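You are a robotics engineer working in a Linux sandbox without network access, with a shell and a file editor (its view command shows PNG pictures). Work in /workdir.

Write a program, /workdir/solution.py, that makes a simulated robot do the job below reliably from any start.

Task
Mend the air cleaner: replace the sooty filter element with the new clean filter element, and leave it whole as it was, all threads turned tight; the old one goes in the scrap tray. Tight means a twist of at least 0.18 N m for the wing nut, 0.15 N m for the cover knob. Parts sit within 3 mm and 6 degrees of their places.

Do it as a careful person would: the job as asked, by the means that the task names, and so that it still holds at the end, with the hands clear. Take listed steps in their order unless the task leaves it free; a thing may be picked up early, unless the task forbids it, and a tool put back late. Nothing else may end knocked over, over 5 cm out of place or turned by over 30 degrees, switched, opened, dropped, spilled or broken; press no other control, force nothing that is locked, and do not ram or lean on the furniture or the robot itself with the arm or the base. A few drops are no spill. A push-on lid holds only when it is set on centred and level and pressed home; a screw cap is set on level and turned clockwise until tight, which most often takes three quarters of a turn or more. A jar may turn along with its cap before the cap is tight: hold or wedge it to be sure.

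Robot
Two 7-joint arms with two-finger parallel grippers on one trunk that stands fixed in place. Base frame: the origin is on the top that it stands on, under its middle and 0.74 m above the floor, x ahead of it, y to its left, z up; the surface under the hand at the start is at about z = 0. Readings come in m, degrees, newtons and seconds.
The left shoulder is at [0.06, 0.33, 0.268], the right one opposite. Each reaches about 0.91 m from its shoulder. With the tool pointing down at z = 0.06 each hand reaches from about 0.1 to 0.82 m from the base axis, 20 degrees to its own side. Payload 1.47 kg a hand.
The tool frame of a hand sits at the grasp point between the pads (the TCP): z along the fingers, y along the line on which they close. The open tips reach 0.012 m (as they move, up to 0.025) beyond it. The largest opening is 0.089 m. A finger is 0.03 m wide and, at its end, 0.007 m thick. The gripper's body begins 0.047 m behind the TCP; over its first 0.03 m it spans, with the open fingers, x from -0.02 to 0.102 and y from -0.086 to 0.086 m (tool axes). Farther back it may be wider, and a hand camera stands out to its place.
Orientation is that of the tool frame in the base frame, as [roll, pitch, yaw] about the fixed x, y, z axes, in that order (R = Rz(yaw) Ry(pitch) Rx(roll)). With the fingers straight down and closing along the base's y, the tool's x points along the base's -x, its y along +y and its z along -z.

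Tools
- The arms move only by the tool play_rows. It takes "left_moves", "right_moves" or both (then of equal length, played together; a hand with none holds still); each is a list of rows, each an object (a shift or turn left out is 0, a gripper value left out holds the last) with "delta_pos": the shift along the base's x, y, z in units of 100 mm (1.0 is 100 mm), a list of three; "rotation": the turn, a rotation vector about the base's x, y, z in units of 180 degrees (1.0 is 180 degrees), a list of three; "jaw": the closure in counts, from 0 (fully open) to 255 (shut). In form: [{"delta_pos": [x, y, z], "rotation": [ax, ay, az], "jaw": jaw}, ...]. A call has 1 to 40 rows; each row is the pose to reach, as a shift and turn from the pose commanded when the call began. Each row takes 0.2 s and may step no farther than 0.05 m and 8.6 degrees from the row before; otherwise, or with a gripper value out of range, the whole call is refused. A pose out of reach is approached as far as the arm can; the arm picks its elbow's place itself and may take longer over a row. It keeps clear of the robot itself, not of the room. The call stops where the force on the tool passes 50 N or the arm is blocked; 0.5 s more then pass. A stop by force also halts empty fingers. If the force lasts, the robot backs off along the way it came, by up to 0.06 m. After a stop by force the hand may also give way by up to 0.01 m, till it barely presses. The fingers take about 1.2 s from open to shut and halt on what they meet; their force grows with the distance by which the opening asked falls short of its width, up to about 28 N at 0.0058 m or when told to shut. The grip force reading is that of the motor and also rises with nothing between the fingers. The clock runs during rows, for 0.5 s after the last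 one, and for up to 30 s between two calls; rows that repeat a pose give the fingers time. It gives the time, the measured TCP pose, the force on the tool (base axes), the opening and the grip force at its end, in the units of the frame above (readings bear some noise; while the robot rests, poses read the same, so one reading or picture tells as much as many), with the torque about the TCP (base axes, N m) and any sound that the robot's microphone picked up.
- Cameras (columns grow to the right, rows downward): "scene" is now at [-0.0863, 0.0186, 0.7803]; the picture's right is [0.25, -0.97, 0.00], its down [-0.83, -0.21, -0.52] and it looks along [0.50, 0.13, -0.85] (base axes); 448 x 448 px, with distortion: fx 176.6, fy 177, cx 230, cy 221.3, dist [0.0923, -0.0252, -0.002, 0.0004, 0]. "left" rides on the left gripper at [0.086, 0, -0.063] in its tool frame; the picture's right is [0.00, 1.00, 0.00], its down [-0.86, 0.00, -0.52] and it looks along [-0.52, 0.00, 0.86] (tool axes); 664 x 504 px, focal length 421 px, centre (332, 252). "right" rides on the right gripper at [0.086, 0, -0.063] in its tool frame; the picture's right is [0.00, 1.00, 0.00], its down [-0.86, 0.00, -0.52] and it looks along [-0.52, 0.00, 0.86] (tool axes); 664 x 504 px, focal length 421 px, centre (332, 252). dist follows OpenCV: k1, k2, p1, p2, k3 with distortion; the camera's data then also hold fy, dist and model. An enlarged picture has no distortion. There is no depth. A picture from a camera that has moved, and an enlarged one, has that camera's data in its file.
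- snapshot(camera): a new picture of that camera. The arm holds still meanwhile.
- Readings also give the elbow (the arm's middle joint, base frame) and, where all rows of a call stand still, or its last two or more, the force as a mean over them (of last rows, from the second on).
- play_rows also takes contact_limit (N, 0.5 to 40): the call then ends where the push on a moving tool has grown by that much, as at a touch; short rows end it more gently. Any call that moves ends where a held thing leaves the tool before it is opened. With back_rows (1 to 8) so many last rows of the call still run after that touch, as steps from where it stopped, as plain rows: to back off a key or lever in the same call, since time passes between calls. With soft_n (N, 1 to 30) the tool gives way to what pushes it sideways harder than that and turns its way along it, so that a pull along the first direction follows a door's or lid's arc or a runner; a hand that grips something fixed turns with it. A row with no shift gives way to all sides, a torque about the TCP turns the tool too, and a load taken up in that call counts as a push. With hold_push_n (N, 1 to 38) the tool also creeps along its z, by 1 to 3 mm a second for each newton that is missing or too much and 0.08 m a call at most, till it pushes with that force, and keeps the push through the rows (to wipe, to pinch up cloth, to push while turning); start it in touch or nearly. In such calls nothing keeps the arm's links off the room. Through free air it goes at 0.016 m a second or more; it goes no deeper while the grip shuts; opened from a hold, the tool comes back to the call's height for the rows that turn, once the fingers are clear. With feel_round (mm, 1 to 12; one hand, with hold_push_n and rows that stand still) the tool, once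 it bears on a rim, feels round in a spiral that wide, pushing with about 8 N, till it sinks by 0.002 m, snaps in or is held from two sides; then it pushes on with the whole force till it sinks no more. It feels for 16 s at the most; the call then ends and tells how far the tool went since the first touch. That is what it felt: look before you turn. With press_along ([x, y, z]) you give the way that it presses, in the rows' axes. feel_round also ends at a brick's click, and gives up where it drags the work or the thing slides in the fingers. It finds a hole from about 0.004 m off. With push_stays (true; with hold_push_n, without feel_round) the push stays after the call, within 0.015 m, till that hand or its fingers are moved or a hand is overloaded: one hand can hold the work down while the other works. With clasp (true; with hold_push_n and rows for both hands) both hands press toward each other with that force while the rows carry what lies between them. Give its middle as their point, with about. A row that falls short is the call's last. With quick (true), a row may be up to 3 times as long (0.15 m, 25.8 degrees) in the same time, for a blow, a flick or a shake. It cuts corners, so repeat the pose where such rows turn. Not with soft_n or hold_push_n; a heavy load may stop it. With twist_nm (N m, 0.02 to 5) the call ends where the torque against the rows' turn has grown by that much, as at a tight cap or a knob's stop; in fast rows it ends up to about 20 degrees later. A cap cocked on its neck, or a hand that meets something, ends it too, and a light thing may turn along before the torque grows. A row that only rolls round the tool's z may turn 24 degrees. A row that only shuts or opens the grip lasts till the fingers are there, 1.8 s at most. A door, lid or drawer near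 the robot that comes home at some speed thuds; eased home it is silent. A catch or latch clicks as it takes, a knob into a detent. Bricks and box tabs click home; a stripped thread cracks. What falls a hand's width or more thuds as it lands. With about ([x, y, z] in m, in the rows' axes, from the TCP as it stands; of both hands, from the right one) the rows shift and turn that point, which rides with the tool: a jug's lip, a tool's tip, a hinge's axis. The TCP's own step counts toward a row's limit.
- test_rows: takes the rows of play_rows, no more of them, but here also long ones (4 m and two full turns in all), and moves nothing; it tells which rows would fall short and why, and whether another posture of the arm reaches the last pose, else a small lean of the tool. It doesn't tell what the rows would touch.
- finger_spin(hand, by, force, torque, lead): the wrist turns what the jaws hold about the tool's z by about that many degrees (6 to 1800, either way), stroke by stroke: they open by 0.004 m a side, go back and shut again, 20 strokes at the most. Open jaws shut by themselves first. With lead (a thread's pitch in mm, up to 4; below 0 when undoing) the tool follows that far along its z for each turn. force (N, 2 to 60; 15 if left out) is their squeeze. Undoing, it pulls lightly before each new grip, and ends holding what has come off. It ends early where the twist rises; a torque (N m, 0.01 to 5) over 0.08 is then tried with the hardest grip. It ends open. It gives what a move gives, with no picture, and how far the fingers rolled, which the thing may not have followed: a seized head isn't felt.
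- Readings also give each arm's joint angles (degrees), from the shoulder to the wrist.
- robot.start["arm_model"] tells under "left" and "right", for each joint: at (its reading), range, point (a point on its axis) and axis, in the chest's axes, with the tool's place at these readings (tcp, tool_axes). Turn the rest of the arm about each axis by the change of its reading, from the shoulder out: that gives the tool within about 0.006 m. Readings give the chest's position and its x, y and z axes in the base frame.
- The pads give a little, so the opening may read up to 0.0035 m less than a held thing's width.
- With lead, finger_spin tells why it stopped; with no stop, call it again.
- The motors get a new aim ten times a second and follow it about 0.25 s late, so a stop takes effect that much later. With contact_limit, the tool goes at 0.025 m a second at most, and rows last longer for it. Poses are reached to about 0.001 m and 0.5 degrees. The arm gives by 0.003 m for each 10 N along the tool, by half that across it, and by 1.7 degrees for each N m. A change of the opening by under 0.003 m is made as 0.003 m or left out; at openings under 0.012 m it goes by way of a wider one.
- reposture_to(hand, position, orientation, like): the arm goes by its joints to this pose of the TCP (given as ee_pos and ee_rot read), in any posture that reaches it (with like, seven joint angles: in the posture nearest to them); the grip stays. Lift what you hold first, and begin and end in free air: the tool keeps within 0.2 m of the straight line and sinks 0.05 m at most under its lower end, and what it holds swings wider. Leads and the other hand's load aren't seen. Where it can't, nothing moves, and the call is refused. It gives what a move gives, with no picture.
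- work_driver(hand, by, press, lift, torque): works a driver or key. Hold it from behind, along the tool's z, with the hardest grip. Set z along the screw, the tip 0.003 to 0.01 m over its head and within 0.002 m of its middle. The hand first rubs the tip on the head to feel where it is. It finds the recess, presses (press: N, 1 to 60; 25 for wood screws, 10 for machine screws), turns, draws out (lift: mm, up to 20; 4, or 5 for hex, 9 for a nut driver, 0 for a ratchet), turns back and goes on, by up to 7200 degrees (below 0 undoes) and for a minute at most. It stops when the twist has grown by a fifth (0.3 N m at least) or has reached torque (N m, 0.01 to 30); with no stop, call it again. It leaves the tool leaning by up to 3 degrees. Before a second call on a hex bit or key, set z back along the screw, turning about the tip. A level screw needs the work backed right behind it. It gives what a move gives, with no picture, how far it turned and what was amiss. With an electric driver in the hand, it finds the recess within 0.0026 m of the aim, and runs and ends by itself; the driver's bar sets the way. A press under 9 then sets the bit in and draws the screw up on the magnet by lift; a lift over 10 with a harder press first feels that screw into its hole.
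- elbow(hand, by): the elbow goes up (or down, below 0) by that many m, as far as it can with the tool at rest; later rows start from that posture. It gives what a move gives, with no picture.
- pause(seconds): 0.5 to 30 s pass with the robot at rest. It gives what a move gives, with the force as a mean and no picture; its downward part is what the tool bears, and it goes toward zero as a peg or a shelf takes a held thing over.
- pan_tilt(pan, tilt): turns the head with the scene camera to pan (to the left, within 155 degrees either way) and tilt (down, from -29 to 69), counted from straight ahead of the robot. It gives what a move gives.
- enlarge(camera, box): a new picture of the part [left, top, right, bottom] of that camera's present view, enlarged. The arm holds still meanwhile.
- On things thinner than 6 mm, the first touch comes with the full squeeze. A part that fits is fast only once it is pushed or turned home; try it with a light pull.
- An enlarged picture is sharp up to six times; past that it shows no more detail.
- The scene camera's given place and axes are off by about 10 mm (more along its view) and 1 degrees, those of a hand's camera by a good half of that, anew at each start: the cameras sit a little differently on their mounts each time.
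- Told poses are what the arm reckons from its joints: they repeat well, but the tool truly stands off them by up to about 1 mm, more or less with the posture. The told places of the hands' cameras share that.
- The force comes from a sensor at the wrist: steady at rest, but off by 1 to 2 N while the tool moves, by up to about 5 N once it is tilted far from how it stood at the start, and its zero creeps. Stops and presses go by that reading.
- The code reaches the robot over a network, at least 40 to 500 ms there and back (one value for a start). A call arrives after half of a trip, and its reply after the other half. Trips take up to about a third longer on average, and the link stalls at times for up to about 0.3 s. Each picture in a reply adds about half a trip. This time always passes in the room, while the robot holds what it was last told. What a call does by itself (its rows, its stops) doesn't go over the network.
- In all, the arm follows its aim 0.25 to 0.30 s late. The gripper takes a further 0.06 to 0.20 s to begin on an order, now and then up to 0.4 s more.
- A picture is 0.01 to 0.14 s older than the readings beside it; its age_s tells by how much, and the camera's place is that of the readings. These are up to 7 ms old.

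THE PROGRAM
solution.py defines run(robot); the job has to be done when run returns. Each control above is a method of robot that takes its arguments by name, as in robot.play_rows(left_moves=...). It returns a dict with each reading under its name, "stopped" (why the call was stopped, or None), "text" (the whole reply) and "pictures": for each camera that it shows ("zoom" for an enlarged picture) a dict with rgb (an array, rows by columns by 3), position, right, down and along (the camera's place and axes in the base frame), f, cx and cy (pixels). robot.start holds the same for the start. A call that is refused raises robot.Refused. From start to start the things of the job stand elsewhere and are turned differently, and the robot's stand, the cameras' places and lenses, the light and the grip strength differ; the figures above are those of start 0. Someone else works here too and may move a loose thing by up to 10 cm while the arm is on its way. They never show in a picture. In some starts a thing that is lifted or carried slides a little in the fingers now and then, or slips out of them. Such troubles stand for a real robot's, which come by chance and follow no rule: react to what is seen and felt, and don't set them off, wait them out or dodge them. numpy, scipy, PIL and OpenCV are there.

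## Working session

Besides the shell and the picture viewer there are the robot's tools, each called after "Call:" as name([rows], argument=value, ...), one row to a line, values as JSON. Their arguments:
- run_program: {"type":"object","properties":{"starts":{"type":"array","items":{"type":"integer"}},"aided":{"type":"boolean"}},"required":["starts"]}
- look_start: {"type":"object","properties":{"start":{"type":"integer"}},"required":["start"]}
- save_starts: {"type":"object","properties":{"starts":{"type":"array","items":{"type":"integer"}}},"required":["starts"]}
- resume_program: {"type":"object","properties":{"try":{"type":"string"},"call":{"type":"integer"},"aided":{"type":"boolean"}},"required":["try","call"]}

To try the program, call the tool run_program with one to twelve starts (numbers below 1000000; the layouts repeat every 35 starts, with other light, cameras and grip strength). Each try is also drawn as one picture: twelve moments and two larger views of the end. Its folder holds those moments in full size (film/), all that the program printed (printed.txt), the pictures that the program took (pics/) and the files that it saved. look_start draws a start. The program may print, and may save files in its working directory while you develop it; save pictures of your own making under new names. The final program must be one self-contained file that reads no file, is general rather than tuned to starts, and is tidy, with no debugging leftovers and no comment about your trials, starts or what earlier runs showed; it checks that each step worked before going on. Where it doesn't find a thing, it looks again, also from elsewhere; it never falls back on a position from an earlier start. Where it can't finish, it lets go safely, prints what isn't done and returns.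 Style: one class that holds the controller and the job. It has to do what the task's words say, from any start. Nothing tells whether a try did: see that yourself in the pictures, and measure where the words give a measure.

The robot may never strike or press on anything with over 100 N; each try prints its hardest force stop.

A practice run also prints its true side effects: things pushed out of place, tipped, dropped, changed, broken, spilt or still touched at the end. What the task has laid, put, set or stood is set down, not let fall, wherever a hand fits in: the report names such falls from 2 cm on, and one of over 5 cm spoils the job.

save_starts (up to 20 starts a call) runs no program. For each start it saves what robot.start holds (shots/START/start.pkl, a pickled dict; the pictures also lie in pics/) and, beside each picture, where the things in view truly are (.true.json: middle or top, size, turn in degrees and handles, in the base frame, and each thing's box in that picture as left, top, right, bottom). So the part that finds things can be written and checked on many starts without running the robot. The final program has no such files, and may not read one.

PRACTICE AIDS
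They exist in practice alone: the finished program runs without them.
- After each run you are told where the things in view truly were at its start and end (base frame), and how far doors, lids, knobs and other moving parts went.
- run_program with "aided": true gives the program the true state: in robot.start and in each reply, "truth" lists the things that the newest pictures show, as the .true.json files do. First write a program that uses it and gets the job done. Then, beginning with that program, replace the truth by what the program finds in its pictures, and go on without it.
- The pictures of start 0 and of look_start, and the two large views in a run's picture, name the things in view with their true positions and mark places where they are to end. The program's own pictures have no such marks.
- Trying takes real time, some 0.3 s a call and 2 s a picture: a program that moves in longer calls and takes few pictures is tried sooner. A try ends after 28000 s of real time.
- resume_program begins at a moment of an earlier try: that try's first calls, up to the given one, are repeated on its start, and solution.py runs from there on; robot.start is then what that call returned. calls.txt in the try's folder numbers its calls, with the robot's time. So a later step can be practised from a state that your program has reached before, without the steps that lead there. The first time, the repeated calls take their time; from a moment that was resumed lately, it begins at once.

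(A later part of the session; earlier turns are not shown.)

View /workdir/pics/m0.png

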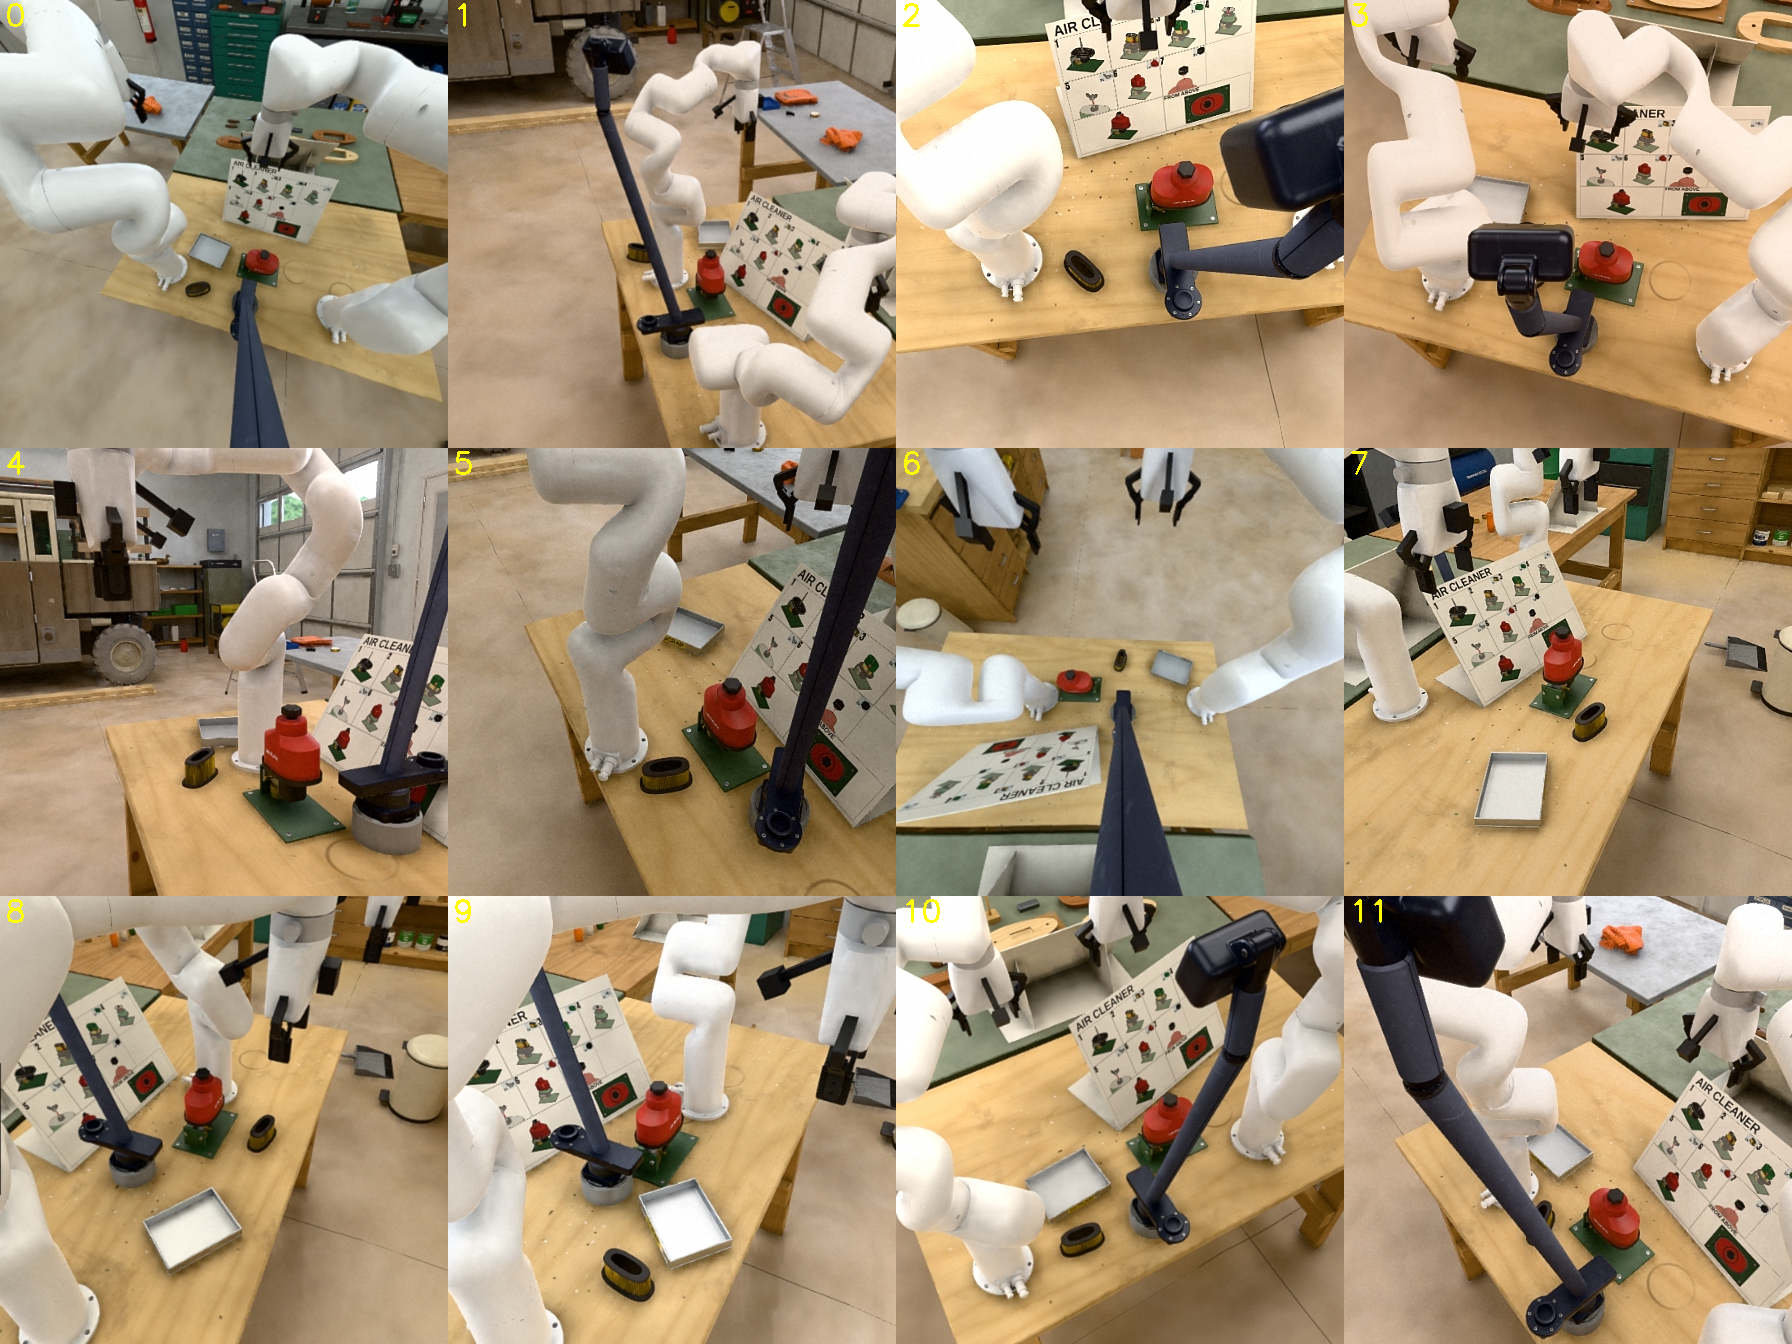

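View /workdir/pics/m1.png

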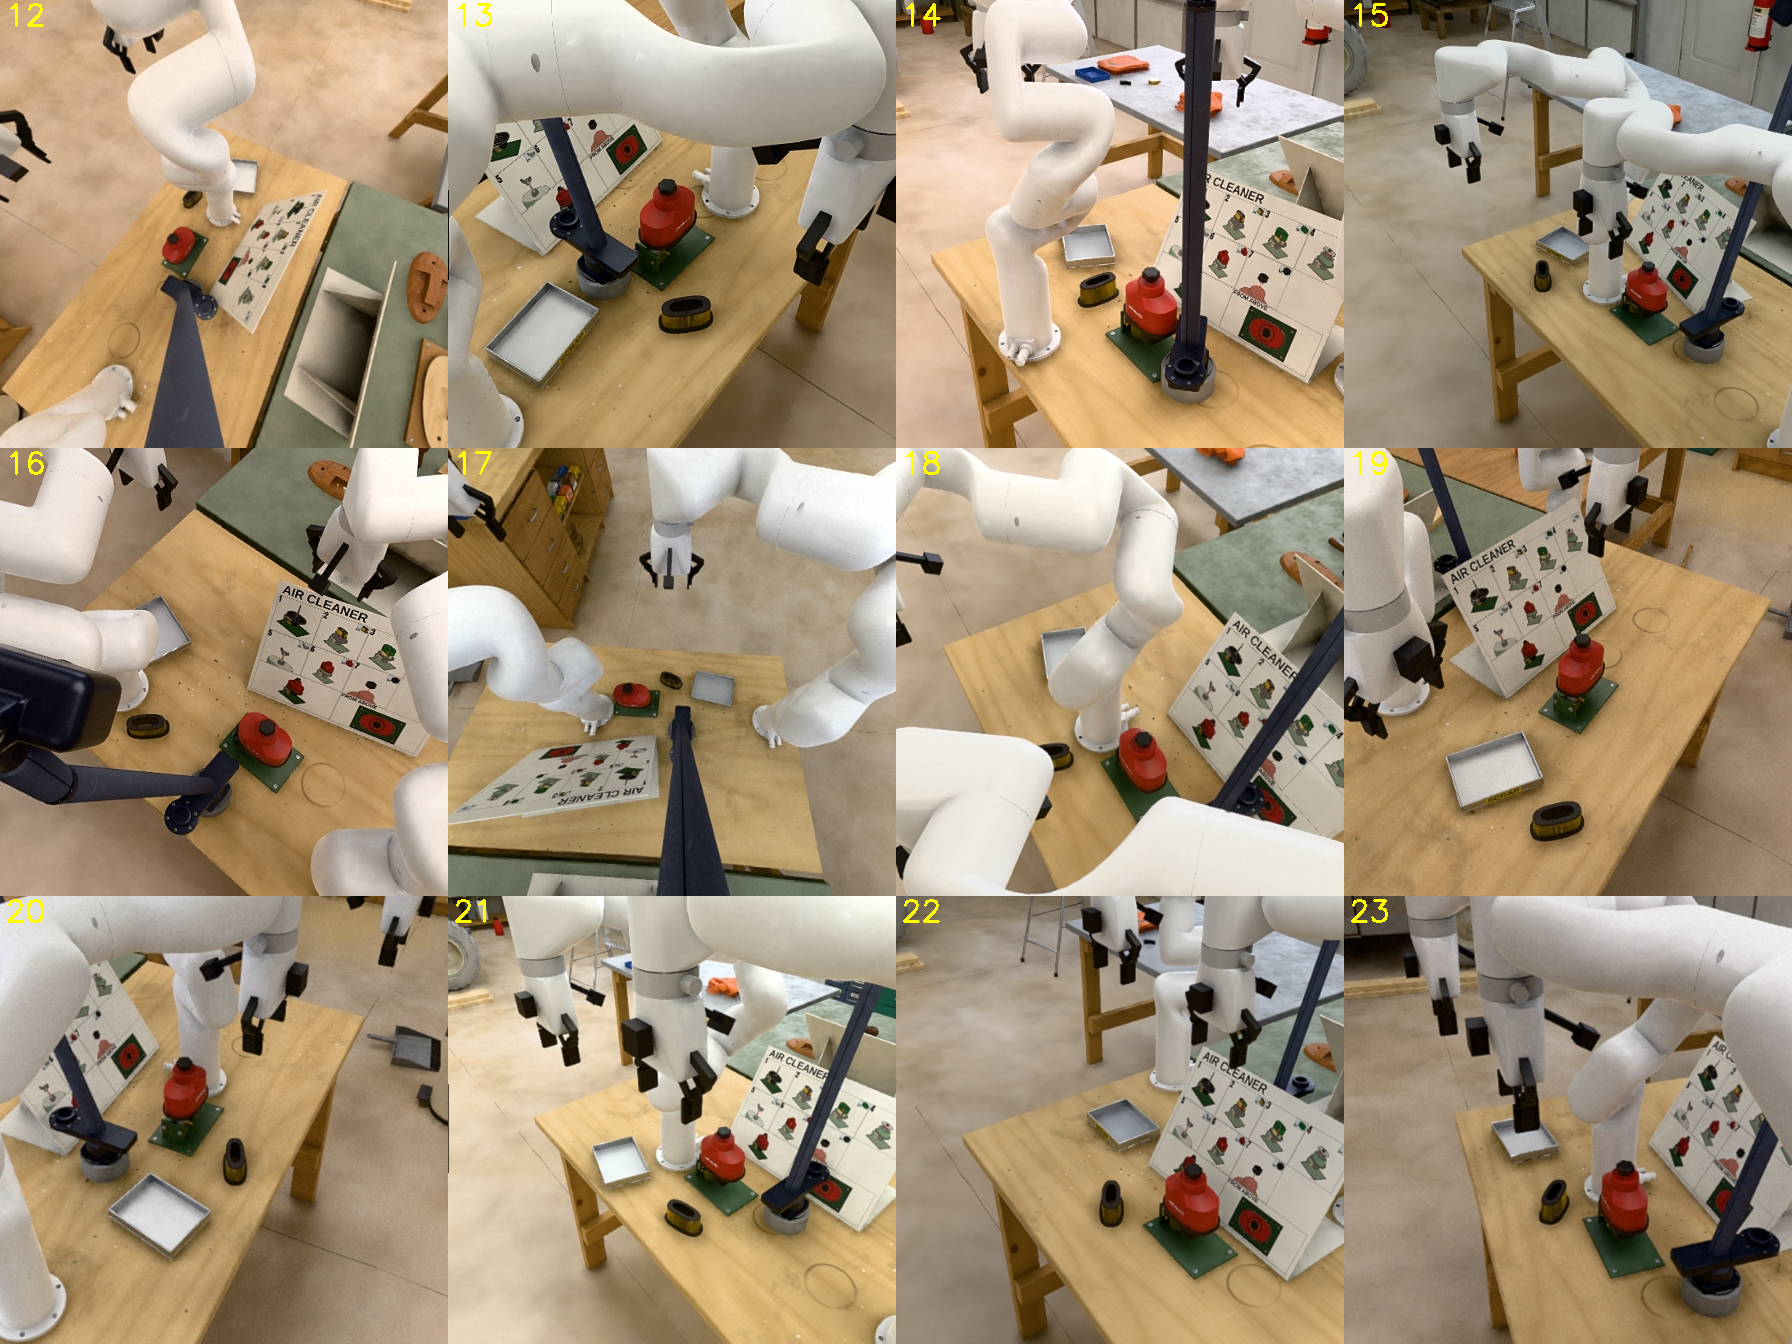

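View /workdir/pics/m2.png

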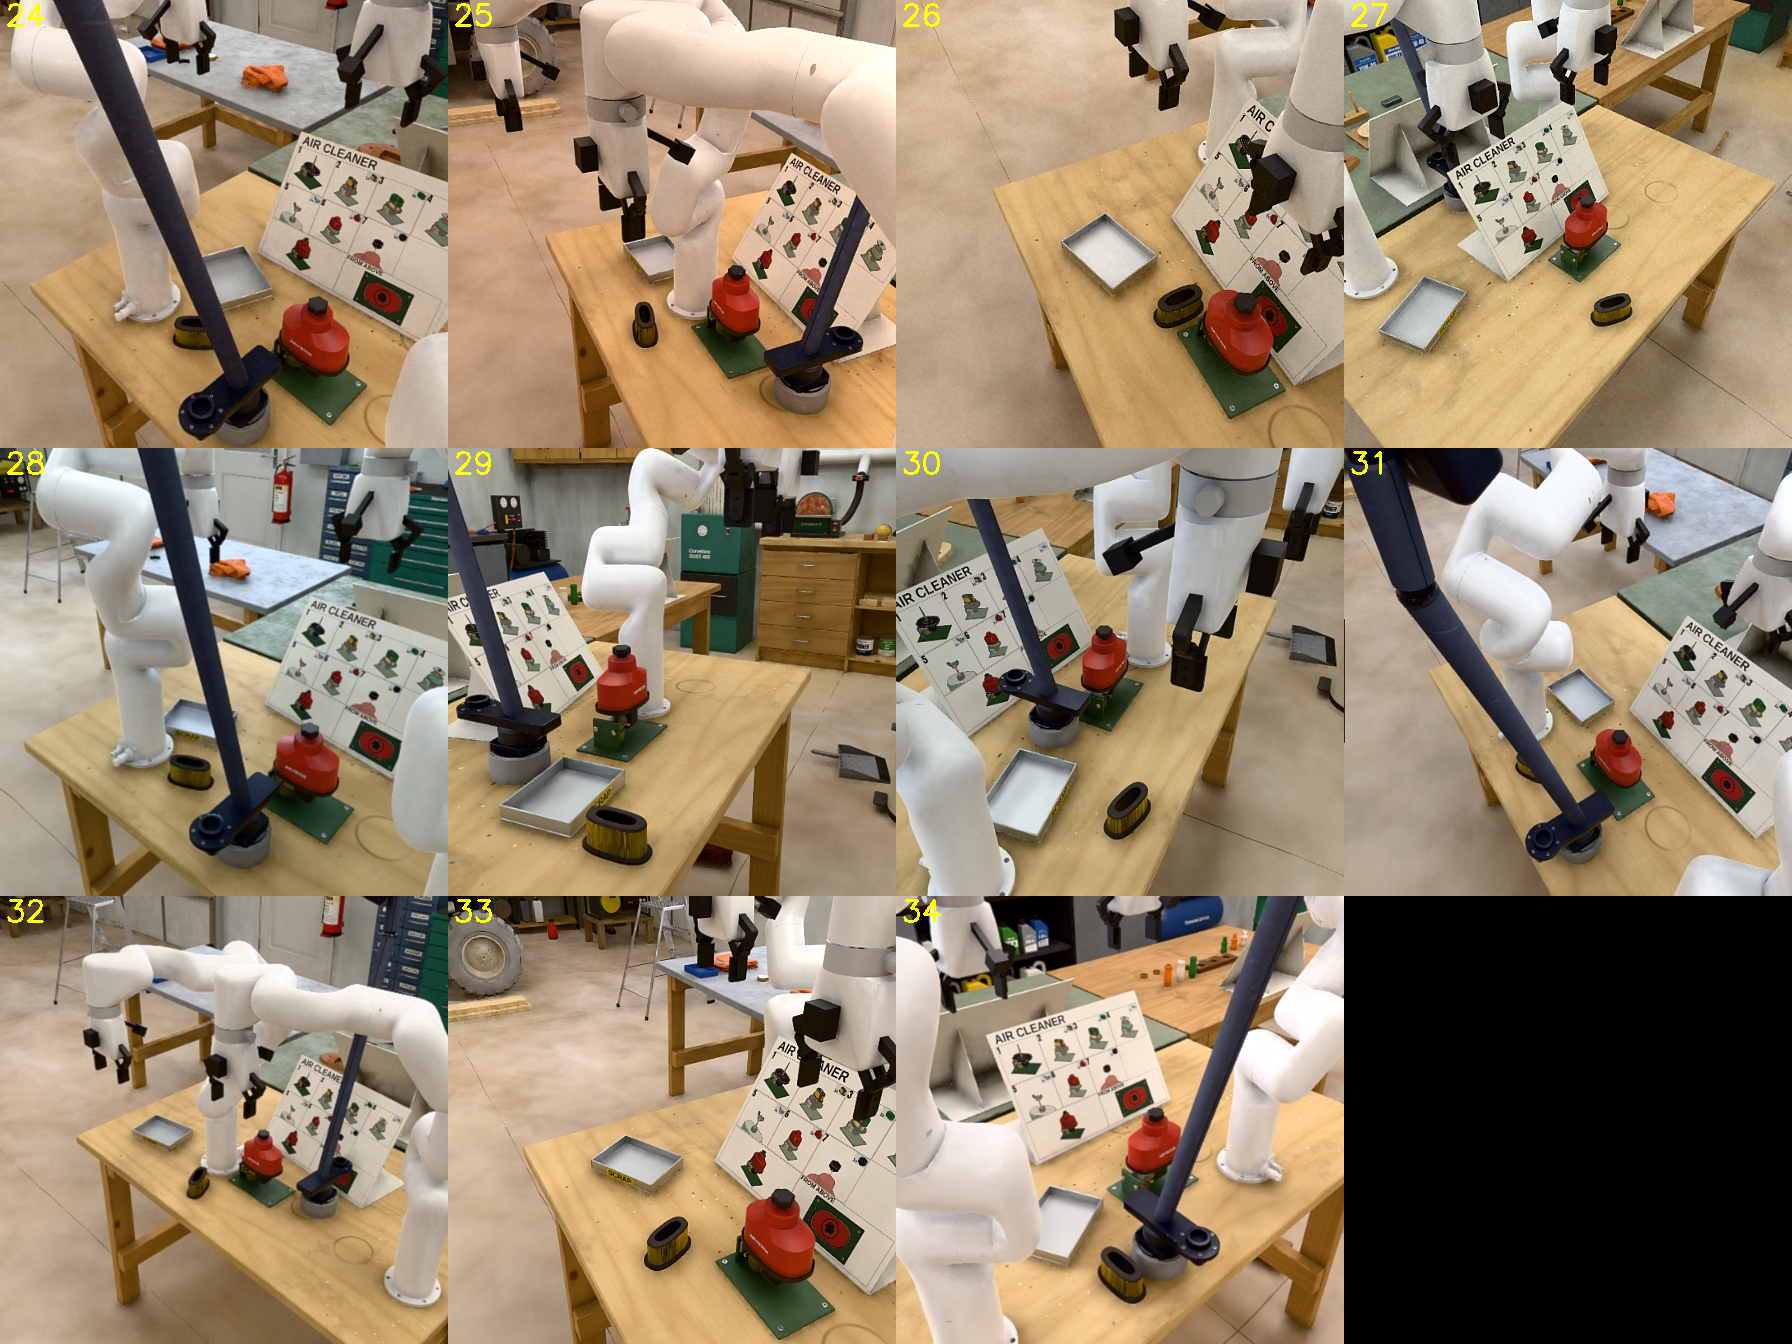

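```bash
cd /workdir; cat > solution.py <<'E'
import numpy as np
def run(robot):
    print(robot.start.get('truth'))
    r=robot.play_rows(right_moves=[{"delta_pos":[-0.1*i,-0.1*i,0.0]} for i in range(1,7)])
    print(r['text']); print(r.keys()); print(r['pictures'].keys())
    r=robot.snapshot(camera='right')
    print(r['text']); print(r.keys())
    for box in ([80,20,380,250],[320,20,620,250],[60,160,360,390],[320,160,620,390]):
        r=robot.enlarge(camera='right',box=box)
        print(r['text'], {k:(v if k!='rgb' else v.shape) for k,v in r['pictures']['zoom'].items()})
    print([m for m in dir(robot) if not m.startswith('_')])
E
```

```text
(no output)
```

Call:
run_program(starts=[0], aided=true)

```text
start 0: the program ran to its end; ended at 5 s after 6 calls; force stops 0; side effects: none; picture: runs/004_start0/film.png
truly, at the start (base frame, m): clean filter element middle [0.006, 0.193, 0.024], turned 116.0 degrees; filter cover middle [0.15, -0.03, 0.123], turned -90.0 degrees; cover knob middle [0.15, -0.03, 0.176], turned -90.0 degrees; scrap tray top [0.175, 0.197, 0.004], turned -99.0 degrees; air cleaner leaflet middle [0.434, -0.025, 0.133], turned -94.0 degrees; scrap tray middle [0.175, 0.197, 0.013], turned -99.0 degrees
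truly, at the end (base frame, m): clean filter element middle [0.006, 0.193, 0.024], turned 116.0 degrees; filter cover middle [0.15, -0.03, 0.123], turned -90.0 degrees; cover knob middle [0.15, -0.03, 0.176], turned -90.0 degrees; scrap tray top [0.175, 0.197, 0.004], turned -99.0 degrees; air cleaner leaflet middle [0.434, -0.025, 0.133], turned -94.0 degrees; scrap tray middle [0.175, 0.197, 0.013], turned -99.0 degrees
0.0, 0.0, 180.0]
left_wrist_force: [0.2, 0.1, 0.0]
left_ft_torque: [-0.02, 0.03, 0.0]
left_width: 0.0888
left_grip_force: 0.1
left_joint angles: [-64.5, -25.5, 27.2, 98.0, 11.8, 104.8, 143.4]
left_elbow: [0.045, 0.244, 0.553]
right_ee_pos: [0.3308, -0.024, 0.3623]
right_ee_rot: [179.9, 0.1, 179.9]
right_wrist_force: [0.0, 0.4, 0.3]
right_ft_torque: [-0.05, 0.0, 0.0]
right_width: 0.0888
right_grip_force: 0.0
right_joint angles: [43.3, -13.3, 4.5, 108.9, 1.0, 84.3, -132.4]
right_elbow: [0.045, -0.3379, 0.5649]
right joints allow a turn about the tool's z of: [360.0, -40.0]
chest position: [0.0, -0.0001, 0.268]
chest axes: [[1.0, 0.0, 0.0], [0.0, 1.0, 0.0], [0.0, 0.0, 1.0]]
head pan, tilt: [14.2, 58.6]
dict_keys(['stopped', 'text', 'time', 'left_ee_pos', 'left_ee_rot', 'left_wrist_force', 'left_ft_torque', 'left_width', 'left_grip_force', 'left_joint angles', 'left_elbow', 'right_ee_pos', 'right_ee_rot', 'right_wrist_force', 'right_ft_torque', 'right_width', 'right_grip_force', 'right_joint angles', 'right_elbow', "right joints allow a turn about the tool's z of", 'chest position', 'chest axes', 'head pan, tilt', 'truth', 'pictures'])
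dict_keys([])
taken
dict_keys(['stopped', 'text', 'taken', 'truth', 'pictures'])
2.19 times; it has an f, cx and cy of its own {'position': array([ 0.2459, -0.0233,  0.4253]), 'right': array([5.0e-04, 1.0e+00, 1.1e-03]), 'down': array([ 0.8556, -0.0009,  0.5177]), 'along': array([ 5.177e-01,  6.000e-04, -8.556e-01]), 'f': 922.0, 'cx': 555.5, 'cy': 508.4, 'age_s': 0.109, 'rgb': (504, 664, 3)}
2.19 times; it has an f, cx and cy of its own {'position': array([ 0.2459, -0.0233,  0.4252]), 'right': array([5.0e-04, 1.0e+00, 1.1e-03]), 'down': array([ 0.8556, -0.0009,  0.5177]), 'along': array([ 5.177e-01,  6.000e-04, -8.556e-01]), 'f': 922.0, 'cx': 29.6, 'cy': 508.4, 'age_s': 0.101, 'rgb': (504, 664, 3)}
2.19 times; it has an f, cx and cy of its own {'position': array([ 0.2459, -0.0233,  0.4252]), 'right': array([5.e-04, 1.e+00, 1.e-03]), 'down': array([ 0.8556, -0.0009,  0.5177]), 'along': array([ 5.177e-01,  6.000e-04, -8.556e-01]), 'f': 922.0, 'cx': 599.3, 'cy': 201.6, 'age_s': 0.094, 'rgb': (504, 664, 3)}
2.19 times; it has an f, cx and cy of its own {'position': array([ 0.2459, -0.0233,  0.4252]), 'right': array([5.e-04, 1.e+00, 1.e-03]), 'down': array([ 0.8556, -0.0009,  0.5177]), 'along': array([ 5.177e-01,  6.000e-04, -8.556e-01]), 'f': 922.0, 'cx': 29.6, 'cy': 201.6, 'age_s': 0.086, 'rgb': (504, 664, 3)}
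['Refused', 'start']
```

```bash
cd /workdir; ls -R runs/004_start0; cat runs/004_start0/calls.txt; head -c 1500 runs/004_start0/printed.txt; python3 -c "
import cv2,glob,numpy as np
fs=sorted(glob.glob('runs/004_start0/pics/*zoom*.png'))
ims=[cv2.imread(f)[::-1,::-1] for f in fs]
cv2.imwrite('pics/leaf.png',np.vstack([np.hstack([ims[3],ims[2]]),np.hstack([ims[1],ims[0]])]))"
```

```text
runs/004_start0:
calls.txt
film
film.png
pics
printed.txt
solution.py

runs/004_start0/film:
00_0s.png
01_0s.png
02_0s.png
03_0s.png
04_0s.png
05_0s.png
06_5s.png
07_5s.png
08_5s.png
09_5s.png
10_5s.png
11_5s.png

runs/004_start0/pics:
000_left.json
000_left.png
000_right.json
000_right.png
000_scene.json
000_scene.png
002_right.json
002_right.png
003_zoom.json
003_zoom.png
004_zoom.json
004_zoom.png
005_zoom.json
005_zoom.png
006_zoom.json
006_zoom.png
1 1.9 s play_rows
2 2.3 s snapshot
3 2.8 s enlarge
4 3.2 s enlarge
5 3.7 s enlarge
6 4.2 s enlarge
[{'name': 'clean filter element', 'centre': [0.006, 0.193, 0.024], 'size': [0.1, 0.052, 0.048], 'yaw': 116.0, 'tilt': 0, 'foot_top_z': [0.0, 0.048]}, {'name': 'filter cover', 'centre': [0.15, -0.03, 0.123], 'size': [0.12, 0.072, 0.089], 'yaw': -90.0, 'tilt': 0, 'foot_top_z': [0.078, 0.167]}, {'name': 'cover knob', 'centre': [0.15, -0.03, 0.176], 'size': [0.034, 0.031, 0.018], 'yaw': -90.0, 'tilt': 0, 'foot_top_z': [0.167, 0.185]}, {'name': 'scrap tray', 'top': [0.175, 0.197, 0.004], 'size': [0.154, 0.114], 'yaw': -99.0}, {'name': 'air cleaner leaflet', 'centre': [0.434, -0.025, 0.133], 'size': [0.42, 0.193, 0.265], 'yaw': -94.0, 'tilt': 0, 'foot_top_z': [0.0, 0.265]}, {'name': 'scrap tray', 'centre': [0.175, 0.197, 0.013], 'size': [0.16, 0.12, 0.026], 'yaw': -99.0, 'tilt': 0, 'foot_top_z': [0.0, 0.026]}]
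time: 1.9
left_ee_pos: [0.366, 0.4625, 0.4663]
left_ee_rot: [-180.0, 0.0, 180.0]
left_wrist_force: [0.2, 0.1, 0.0]
left_ft_torque: [-0.02, 0.03, 0.0]
left_width: 0.0888
left_grip_force: 0.1
left_joint angles: [-64.5, -25.5, 27.2, 98.0, 11.8, 104.8, 143.4]
left_elbow: [0.045, 0.244, 0.553]
right_ee_pos: [0.3308, -0.024, 0.3623]
right_ee_rot: [179.9, 0.1, 179.9]
right_wrist_force: [0.0, 0.4, 0.3]
right_ft_torque: [-0.05, 0.0, 0.0]
right_width: 0.0888
right_grip_force: 0.0
right_joint angles: [43.3, -13.3, 4.5, 108.9, 1.0, 84.3, -132.4]
right_elbow: [0.045, -0.3379, 0.5649]
right joints allow a turn about the tool's z of: [360.0, -40.0]
chest position: [0.0, -0.0001, 0.268]
ches
```

View /workdir/pics/leaf.png

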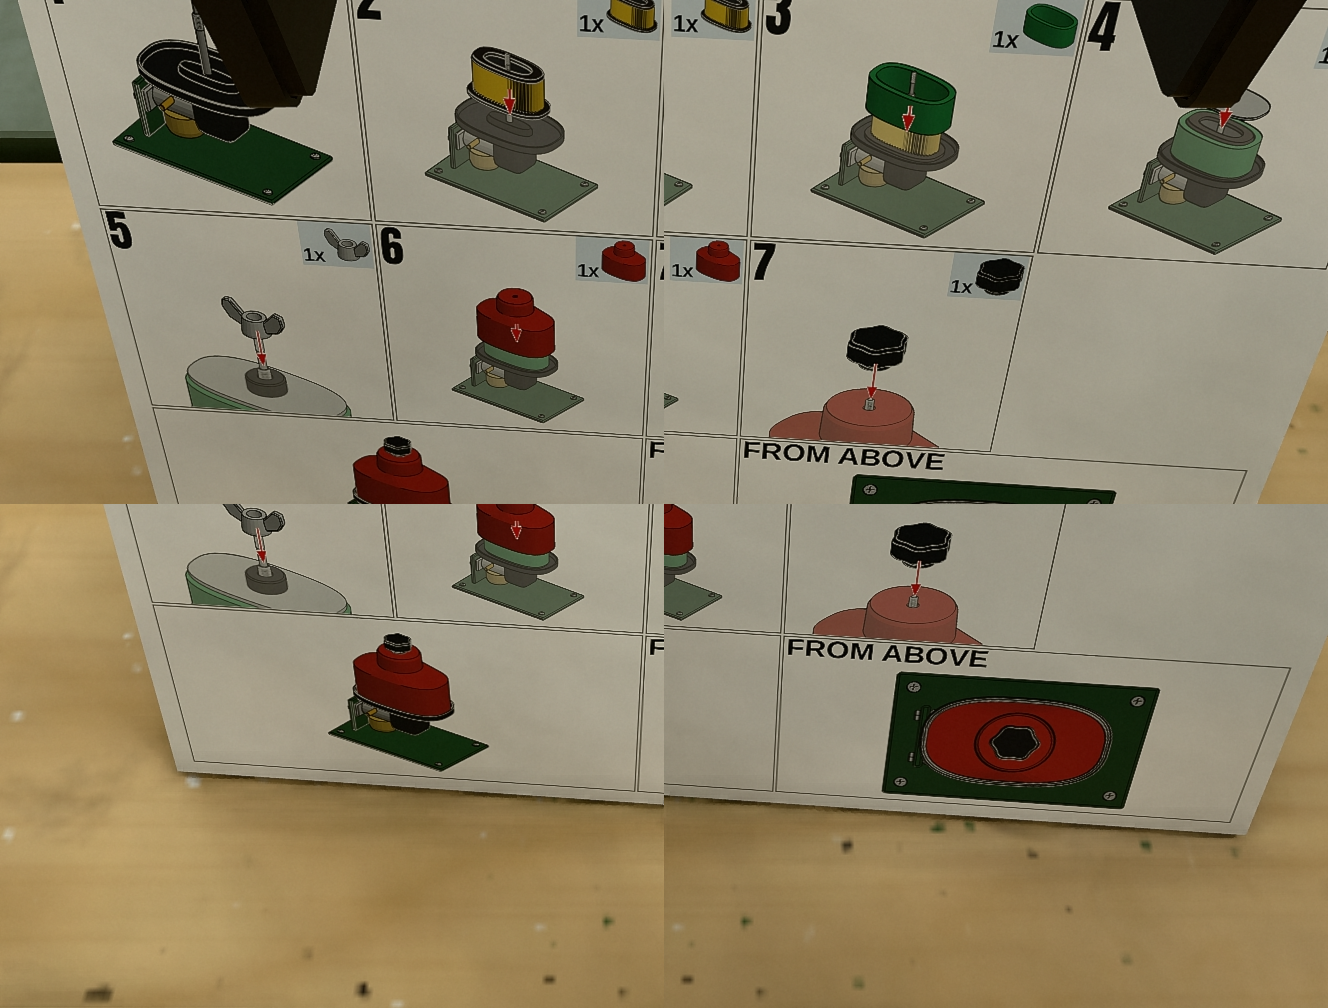

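View /workdir/runs/004_start0/film.png

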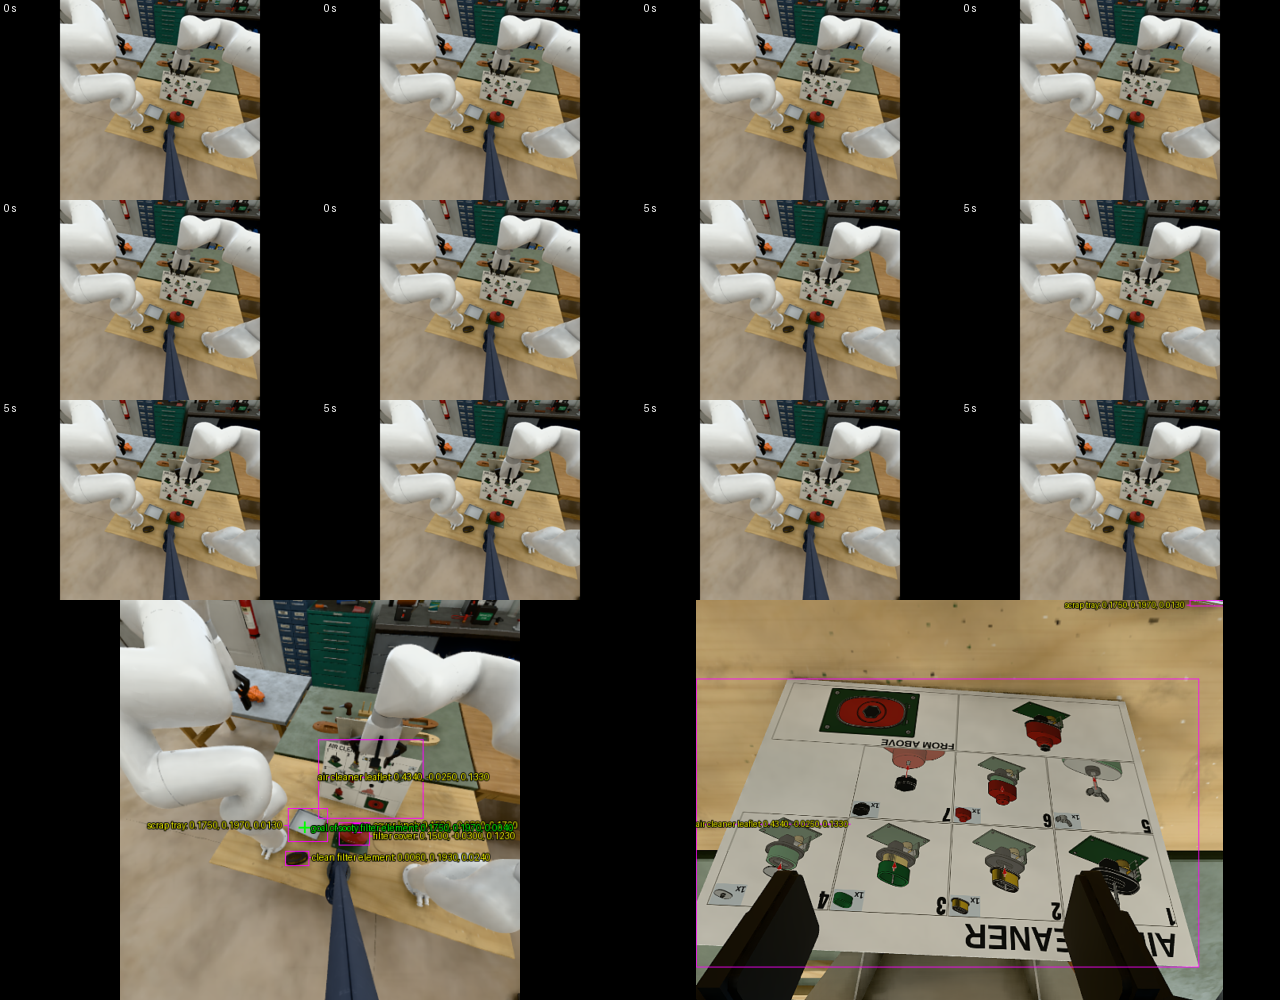

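```bash
mkdir -p /workdir/dev; cd /workdir; cat > dev/lib0.py <<'E'
import numpy as np, pickle, cv2
from scipy.spatial.transform import Rotation as Rot
np.set_printoptions(precision=4, suppress=True, linewidth=200)
def Rdown(yaw): return Rot.from_euler('xyz',[180,0,yaw],degrees=True)
class B:
    def __init__(s,robot):
        s.r=robot; s.st=dict(robot.start); s.n=0; s.truth={}; s.tr(robot.start); s.log=[]
    def tr(s,rep):
        for t in rep.get('truth') or []:
            if 'centre' in t: s.truth[t['name']]=t
    def up(s,rep,verbose=True,h=None):
        s.tr(rep)
        if 'time' in rep: s.st.update(rep)
        if verbose:
            keep=[l for l in rep['text'].split('\n') if not l.startswith(('chest','head pan')) and not (h and l.startswith('left' if h=='right' else 'right')) and 'elbow' not in l and 'joints allow' not in l]
            print('   ',' | '.join(keep).replace(str(h)+'_',''), '| stopped:',rep['stopped'] )
        return rep
    def pos(s,h): return np.array(s.st[h+'_ee_pos'])
    def rot(s,h): return Rot.from_euler('xyz',s.st[h+'_ee_rot'],degrees=True)
    def yaw(s,h): 
        x=s.rot(h).apply([1,0,0]); return np.degrees(np.arctan2(x[1],x[0]))
    def rows(s,h,p=None,R=None,jaw=None,step=0.04,ang=8.0,turn=None):
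        d=np.zeros(3) if p is None else np.array(p)-s.pos(h)
        rv=np.zeros(3) if R is None else (R*s.rot(h).inv()).as_rotvec(degrees=True)
        if turn is not None: rv=np.array([0,0,turn*1.0])
        n=max(1,int(np.ceil(max(np.linalg.norm(d)/step,np.linalg.norm(rv)/ang))))
        out=[]
        for i in range(1,n+1):
            r={'delta_pos':list(d*10*i/n),'rotation':list(rv/180*i/n)}
            if jaw is not None: r['jaw']=int(jaw)
            out.append(r)
        return out
    def go(s,h,p=None,R=None,jaw=None,step=0.04,ang=8.0,turn=None,v=True,**k):
        return s.up(s.r.play_rows(**{h+'_moves':s.rows(h,p,R,jaw,step,ang,turn)},**k),v,h)
    def rel(s,h,d,step=0.04,v=True,hold=0,**k):
        rows=s.rows(h,s.pos(h)+np.array(d),step=step); rows+=[rows[-1]]*hold
        return s.up(s.r.play_rows(**{h+'_moves':rows},**k),v,h)
    def jaw(s,h,j,n=1,v=True,**k):
        return s.up(s.r.play_rows(**{h+'_moves':[{'jaw':int(j)}]*n},**k),v,h)
    def snap(s,h,name=None):
        rep=s.r.snapshot(camera=h); s.tr(rep); p=rep['pictures'][h]
        if name:
            s.log.append((name,p,{k:v for k,v in s.st.items() if k not in('pictures',)},rep.get('truth')))
            pickle.dump(s.log,open('log.pkl','wb'))
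        return p
    def zoom(s,h,box,name=None):
        rep=s.r.enlarge(camera=h,box=box); s.tr(rep); p=rep['pictures']['zoom']
        if name:
            s.log.append((name,p,{k:v for k,v in s.st.items() if k not in('pictures',)},rep.get('truth')))
            pickle.dump(s.log,open('log.pkl','wb'))
        return p
    def pt(s):
        for t in s.truth.values(): print('  T',t['name'],t['centre'],t['size'],t['yaw'],t['tilt'],t['foot_top_z'],{k:v for k,v in t.items() if k not in('name','centre','size','yaw','tilt','foot_top_z','box')})
E
cat > dev/mk.sh <<'E'
#!/bin/bash
cat /workdir/dev/lib0.py - > /workdir/solution.py
E
chmod +x dev/mk.sh
cat > dev/sheet.py <<'E'
import sys,glob,cv2,numpy as np,os
def sheet(fs,out,cols=3,w=560):
    ims=[]
    for f in fs:
        im=cv2.imread(f) if isinstance(f,str) else f
        h=int(w*504/664)
        sc=min(w/im.shape[1],h/im.shape[0]); im=cv2.resize(im,None,fx=sc,fy=sc,interpolation=cv2.INTER_AREA)
        c=np.zeros((h,w,3),np.uint8); c[:im.shape[0],:im.shape[1]]=im[:h,:w]
        if isinstance(f,str): cv2.putText(c,os.path.basename(f)[:-4],(4,16),0,0.55,(0,255,255),1)
        ims.append(c)
    while len(ims)%cols: ims.append(np.zeros_like(ims[0]))
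    cv2.imwrite(out,np.vstack([np.hstack(ims[i:i+cols]) for i in range(0,len(ims),cols)]))
if __name__=='__main__':
    run=sys.argv[1]; lo=int(sys.argv[2]) if len(sys.argv)>2 else 1; hi=int(sys.argv[3]) if len(sys.argv)>3 else 99999
    cols=int(sys.argv[4]) if len(sys.argv)>4 else 3; w=int(sys.argv[5]) if len(sys.argv)>5 else 560
    d=glob.glob(f'/workdir/runs/{run}*')[0]
    fs=sorted([f for f in glob.glob(d+'/pics/*.png') if lo<=int(os.path.basename(f).split('_')[0])<=hi],key=lambda f:int(os.path.basename(f).split('_')[0]))
    sheet(fs,'/workdir/pics/s.png',cols,w); print(len(fs))
E
dev/mk.sh <<'E'
def run(robot):
    b=B(robot); h='right'
    b.go(h,[0.4,-0.12,0.32],Rdown(180)); b.snap(h,'a')
    b.go(h,[0.4,-0.12,0.23],Rdown(180)); b.snap(h,'b')
    for j in (40,80,120,160,200,240,255,0):
        b.jaw(h,j)
    b.go(h,[0.4,-0.12,0.196],Rdown(180)); b.snap(h,'c')
    b.jaw(h,100); b.snap(h,'d')
    b.jaw(h,255); b.snap(h,'e')
    b.up(robot.pause(seconds=0.5),h=h)
    r=b.up(robot.finger_spin(hand=h,by=-1800,force=20,lead=-1.0),h=h)
    print(r.keys())
    b.snap(h,'f'); b.pt()
E
```

```text
(no output)
```

Call:
run_program(starts=[7], aided=true)

```text
start 7: the program ran to its end; ended at 20 s after 21 calls; force stops 0; side effects: none; picture: runs/005_start7/film.png
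truly, at the start (base frame, m): clean filter element middle [0.512, -0.208, 0.024], turned -105.0 degrees; filter cover middle [0.4, -0.12, 0.123], turned 90.0 degrees; cover knob middle [0.4, -0.12, 0.176], turned 90.0 degrees; scrap tray top [0.45, -0.435, 0.004], turned 114.0 degrees; air cleaner leaflet middle [0.202, -0.032, 0.133], turned 78.0 degrees; scrap tray middle [0.45, -0.435, 0.013], turned 114.0 degrees
truly, at the end (base frame, m): clean filter element middle [0.512, -0.208, 0.024], turned -105.0 degrees; filter cover middle [0.4, -0.12, 0.123], turned 90.0 degrees; cover knob middle [0.4, -0.12, 0.176], turned 90.0 degrees; scrap tray top [0.45, -0.435, 0.004], turned 114.0 degrees; air cleaner leaflet middle [0.202, -0.032, 0.133], turned 78.0 degrees; scrap tray middle [0.45, -0.435, 0.013], turned 114.0 degrees
80.0, 0.1, -180.0] | wrist_force: [0.0, 0.0, -0.3] | ft_torque: [0.0, 0.0, 0.0] | width: 0.0888 | grip_force: 0.0 | joint angles: [103.0, -36.2, -54.8, 119.2, -29.1, 84.5, -122.7] | right hand out of reach, approached as far as the arm can: row 1 (row 1: the arm would meet the other arm; short by 0.038 m and 0.0 degrees) | stopped: None
    time: 15.0 | ee_pos: [0.3963, -0.1297, 0.3101] | ee_rot: [-180.0, 0.1, -180.0] | wrist_force: [0.1, 0.3, -0.2] | mean force: [0.17, 0.18, -0.09] | ft_torque: [-0.04, 0.01, 0.0] | width: 0.054 | grip_force: 0.1 | joint angles: [103.0, -36.2, -54.8, 119.2, -29.1, 84.5, -122.7] | stopped: None
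    time: 16.7 | ee_pos: [0.3961, -0.1296, 0.3103] | ee_rot: [-180.0, 0.1, -180.0] | wrist_force: [0.2, 0.3, -0.1] | mean force: [0.14, 0.2, -0.03] | ft_torque: [-0.05, 0.03, 0.0] | width: 0.0 | grip_force: 22.7 | joint angles: [103.0, -36.2, -54.7, 119.2, -29.1, 84.5, -122.7] | stopped: None
    time: 17.8 | ee_pos: [0.3962, -0.1296, 0.3104] | ee_rot: [-180.0, 0.1, -180.0] | wrist_force: [0.1, 0.2, 0.1] | mean force: [0.15, 0.31, -0.02] | ft_torque: [-0.03, 0.02, 0.0] | width: 0.0 | grip_force: 22.2 | joint angles: [103.0, -36.2, -54.7, 119.2, -29.1, 84.5, -122.7] | stopped: None
    time: 19.9 | ee_pos: [0.3962, -0.1296, 0.3104] | ee_rot: [-180.0, 0.1, -180.0] | wrist_force: [0.2, 0.3, 0.0] | mean force: [0.14, 0.28, -0.03] | ft_torque: [-0.04, 0.03, 0.0] | width: 0.0 | grip_force: 22.4 | joint angles: [103.0, -36.2, -54.7, 119.2, -29.1, 84.5, -122.7] | fingers rolled: 0.0 | strokes: 0 | stopped: the jaws are shut, and hold nothing | stopped: the jaws are shut, and hold nothing
dict_keys(['stopped', 'text', 'time', 'left_ee_pos', 'left_ee_rot', 'left_wrist_force', 'left_mean force', 'left_ft_torque', 'left_width', 'left_grip_force', 'left_joint angles', 'left_elbow', 'right_ee_pos', 'right_ee_rot', 'right_wrist_force', 'right_mean force', 'right_ft_torque', 'right_width', 'right_grip_force', 'right_joint angles', 'right_elbow', 'chest position', 'chest axes', 'fingers rolled', 'strokes', 'truth', 'pictures'])
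  T clean filter element [0.512, -0.208, 0.024] [0.1, 0.052, 0.048] -105.0 0 [0.0, 0.048] {}
  T filter cover [0.4, -0.12, 0.123] [0.12, 0.072, 0.089] 90.0 0 [0.078, 0.167] {}
  T cover knob [0.4, -0.12, 0.176] [0.034, 0.031, 0.018] 90.0 0 [0.167, 0.185] {}
  T air cleaner leaflet [0.202, -0.032, 0.133] [0.42, 0.193, 0.265] 78.0 0 [0.0, 0.265] {}
  T scrap tray [0.45, -0.435, 0.013] [0.16, 0.12, 0.026] 114.0 0 [0.0, 0.026] {}
```

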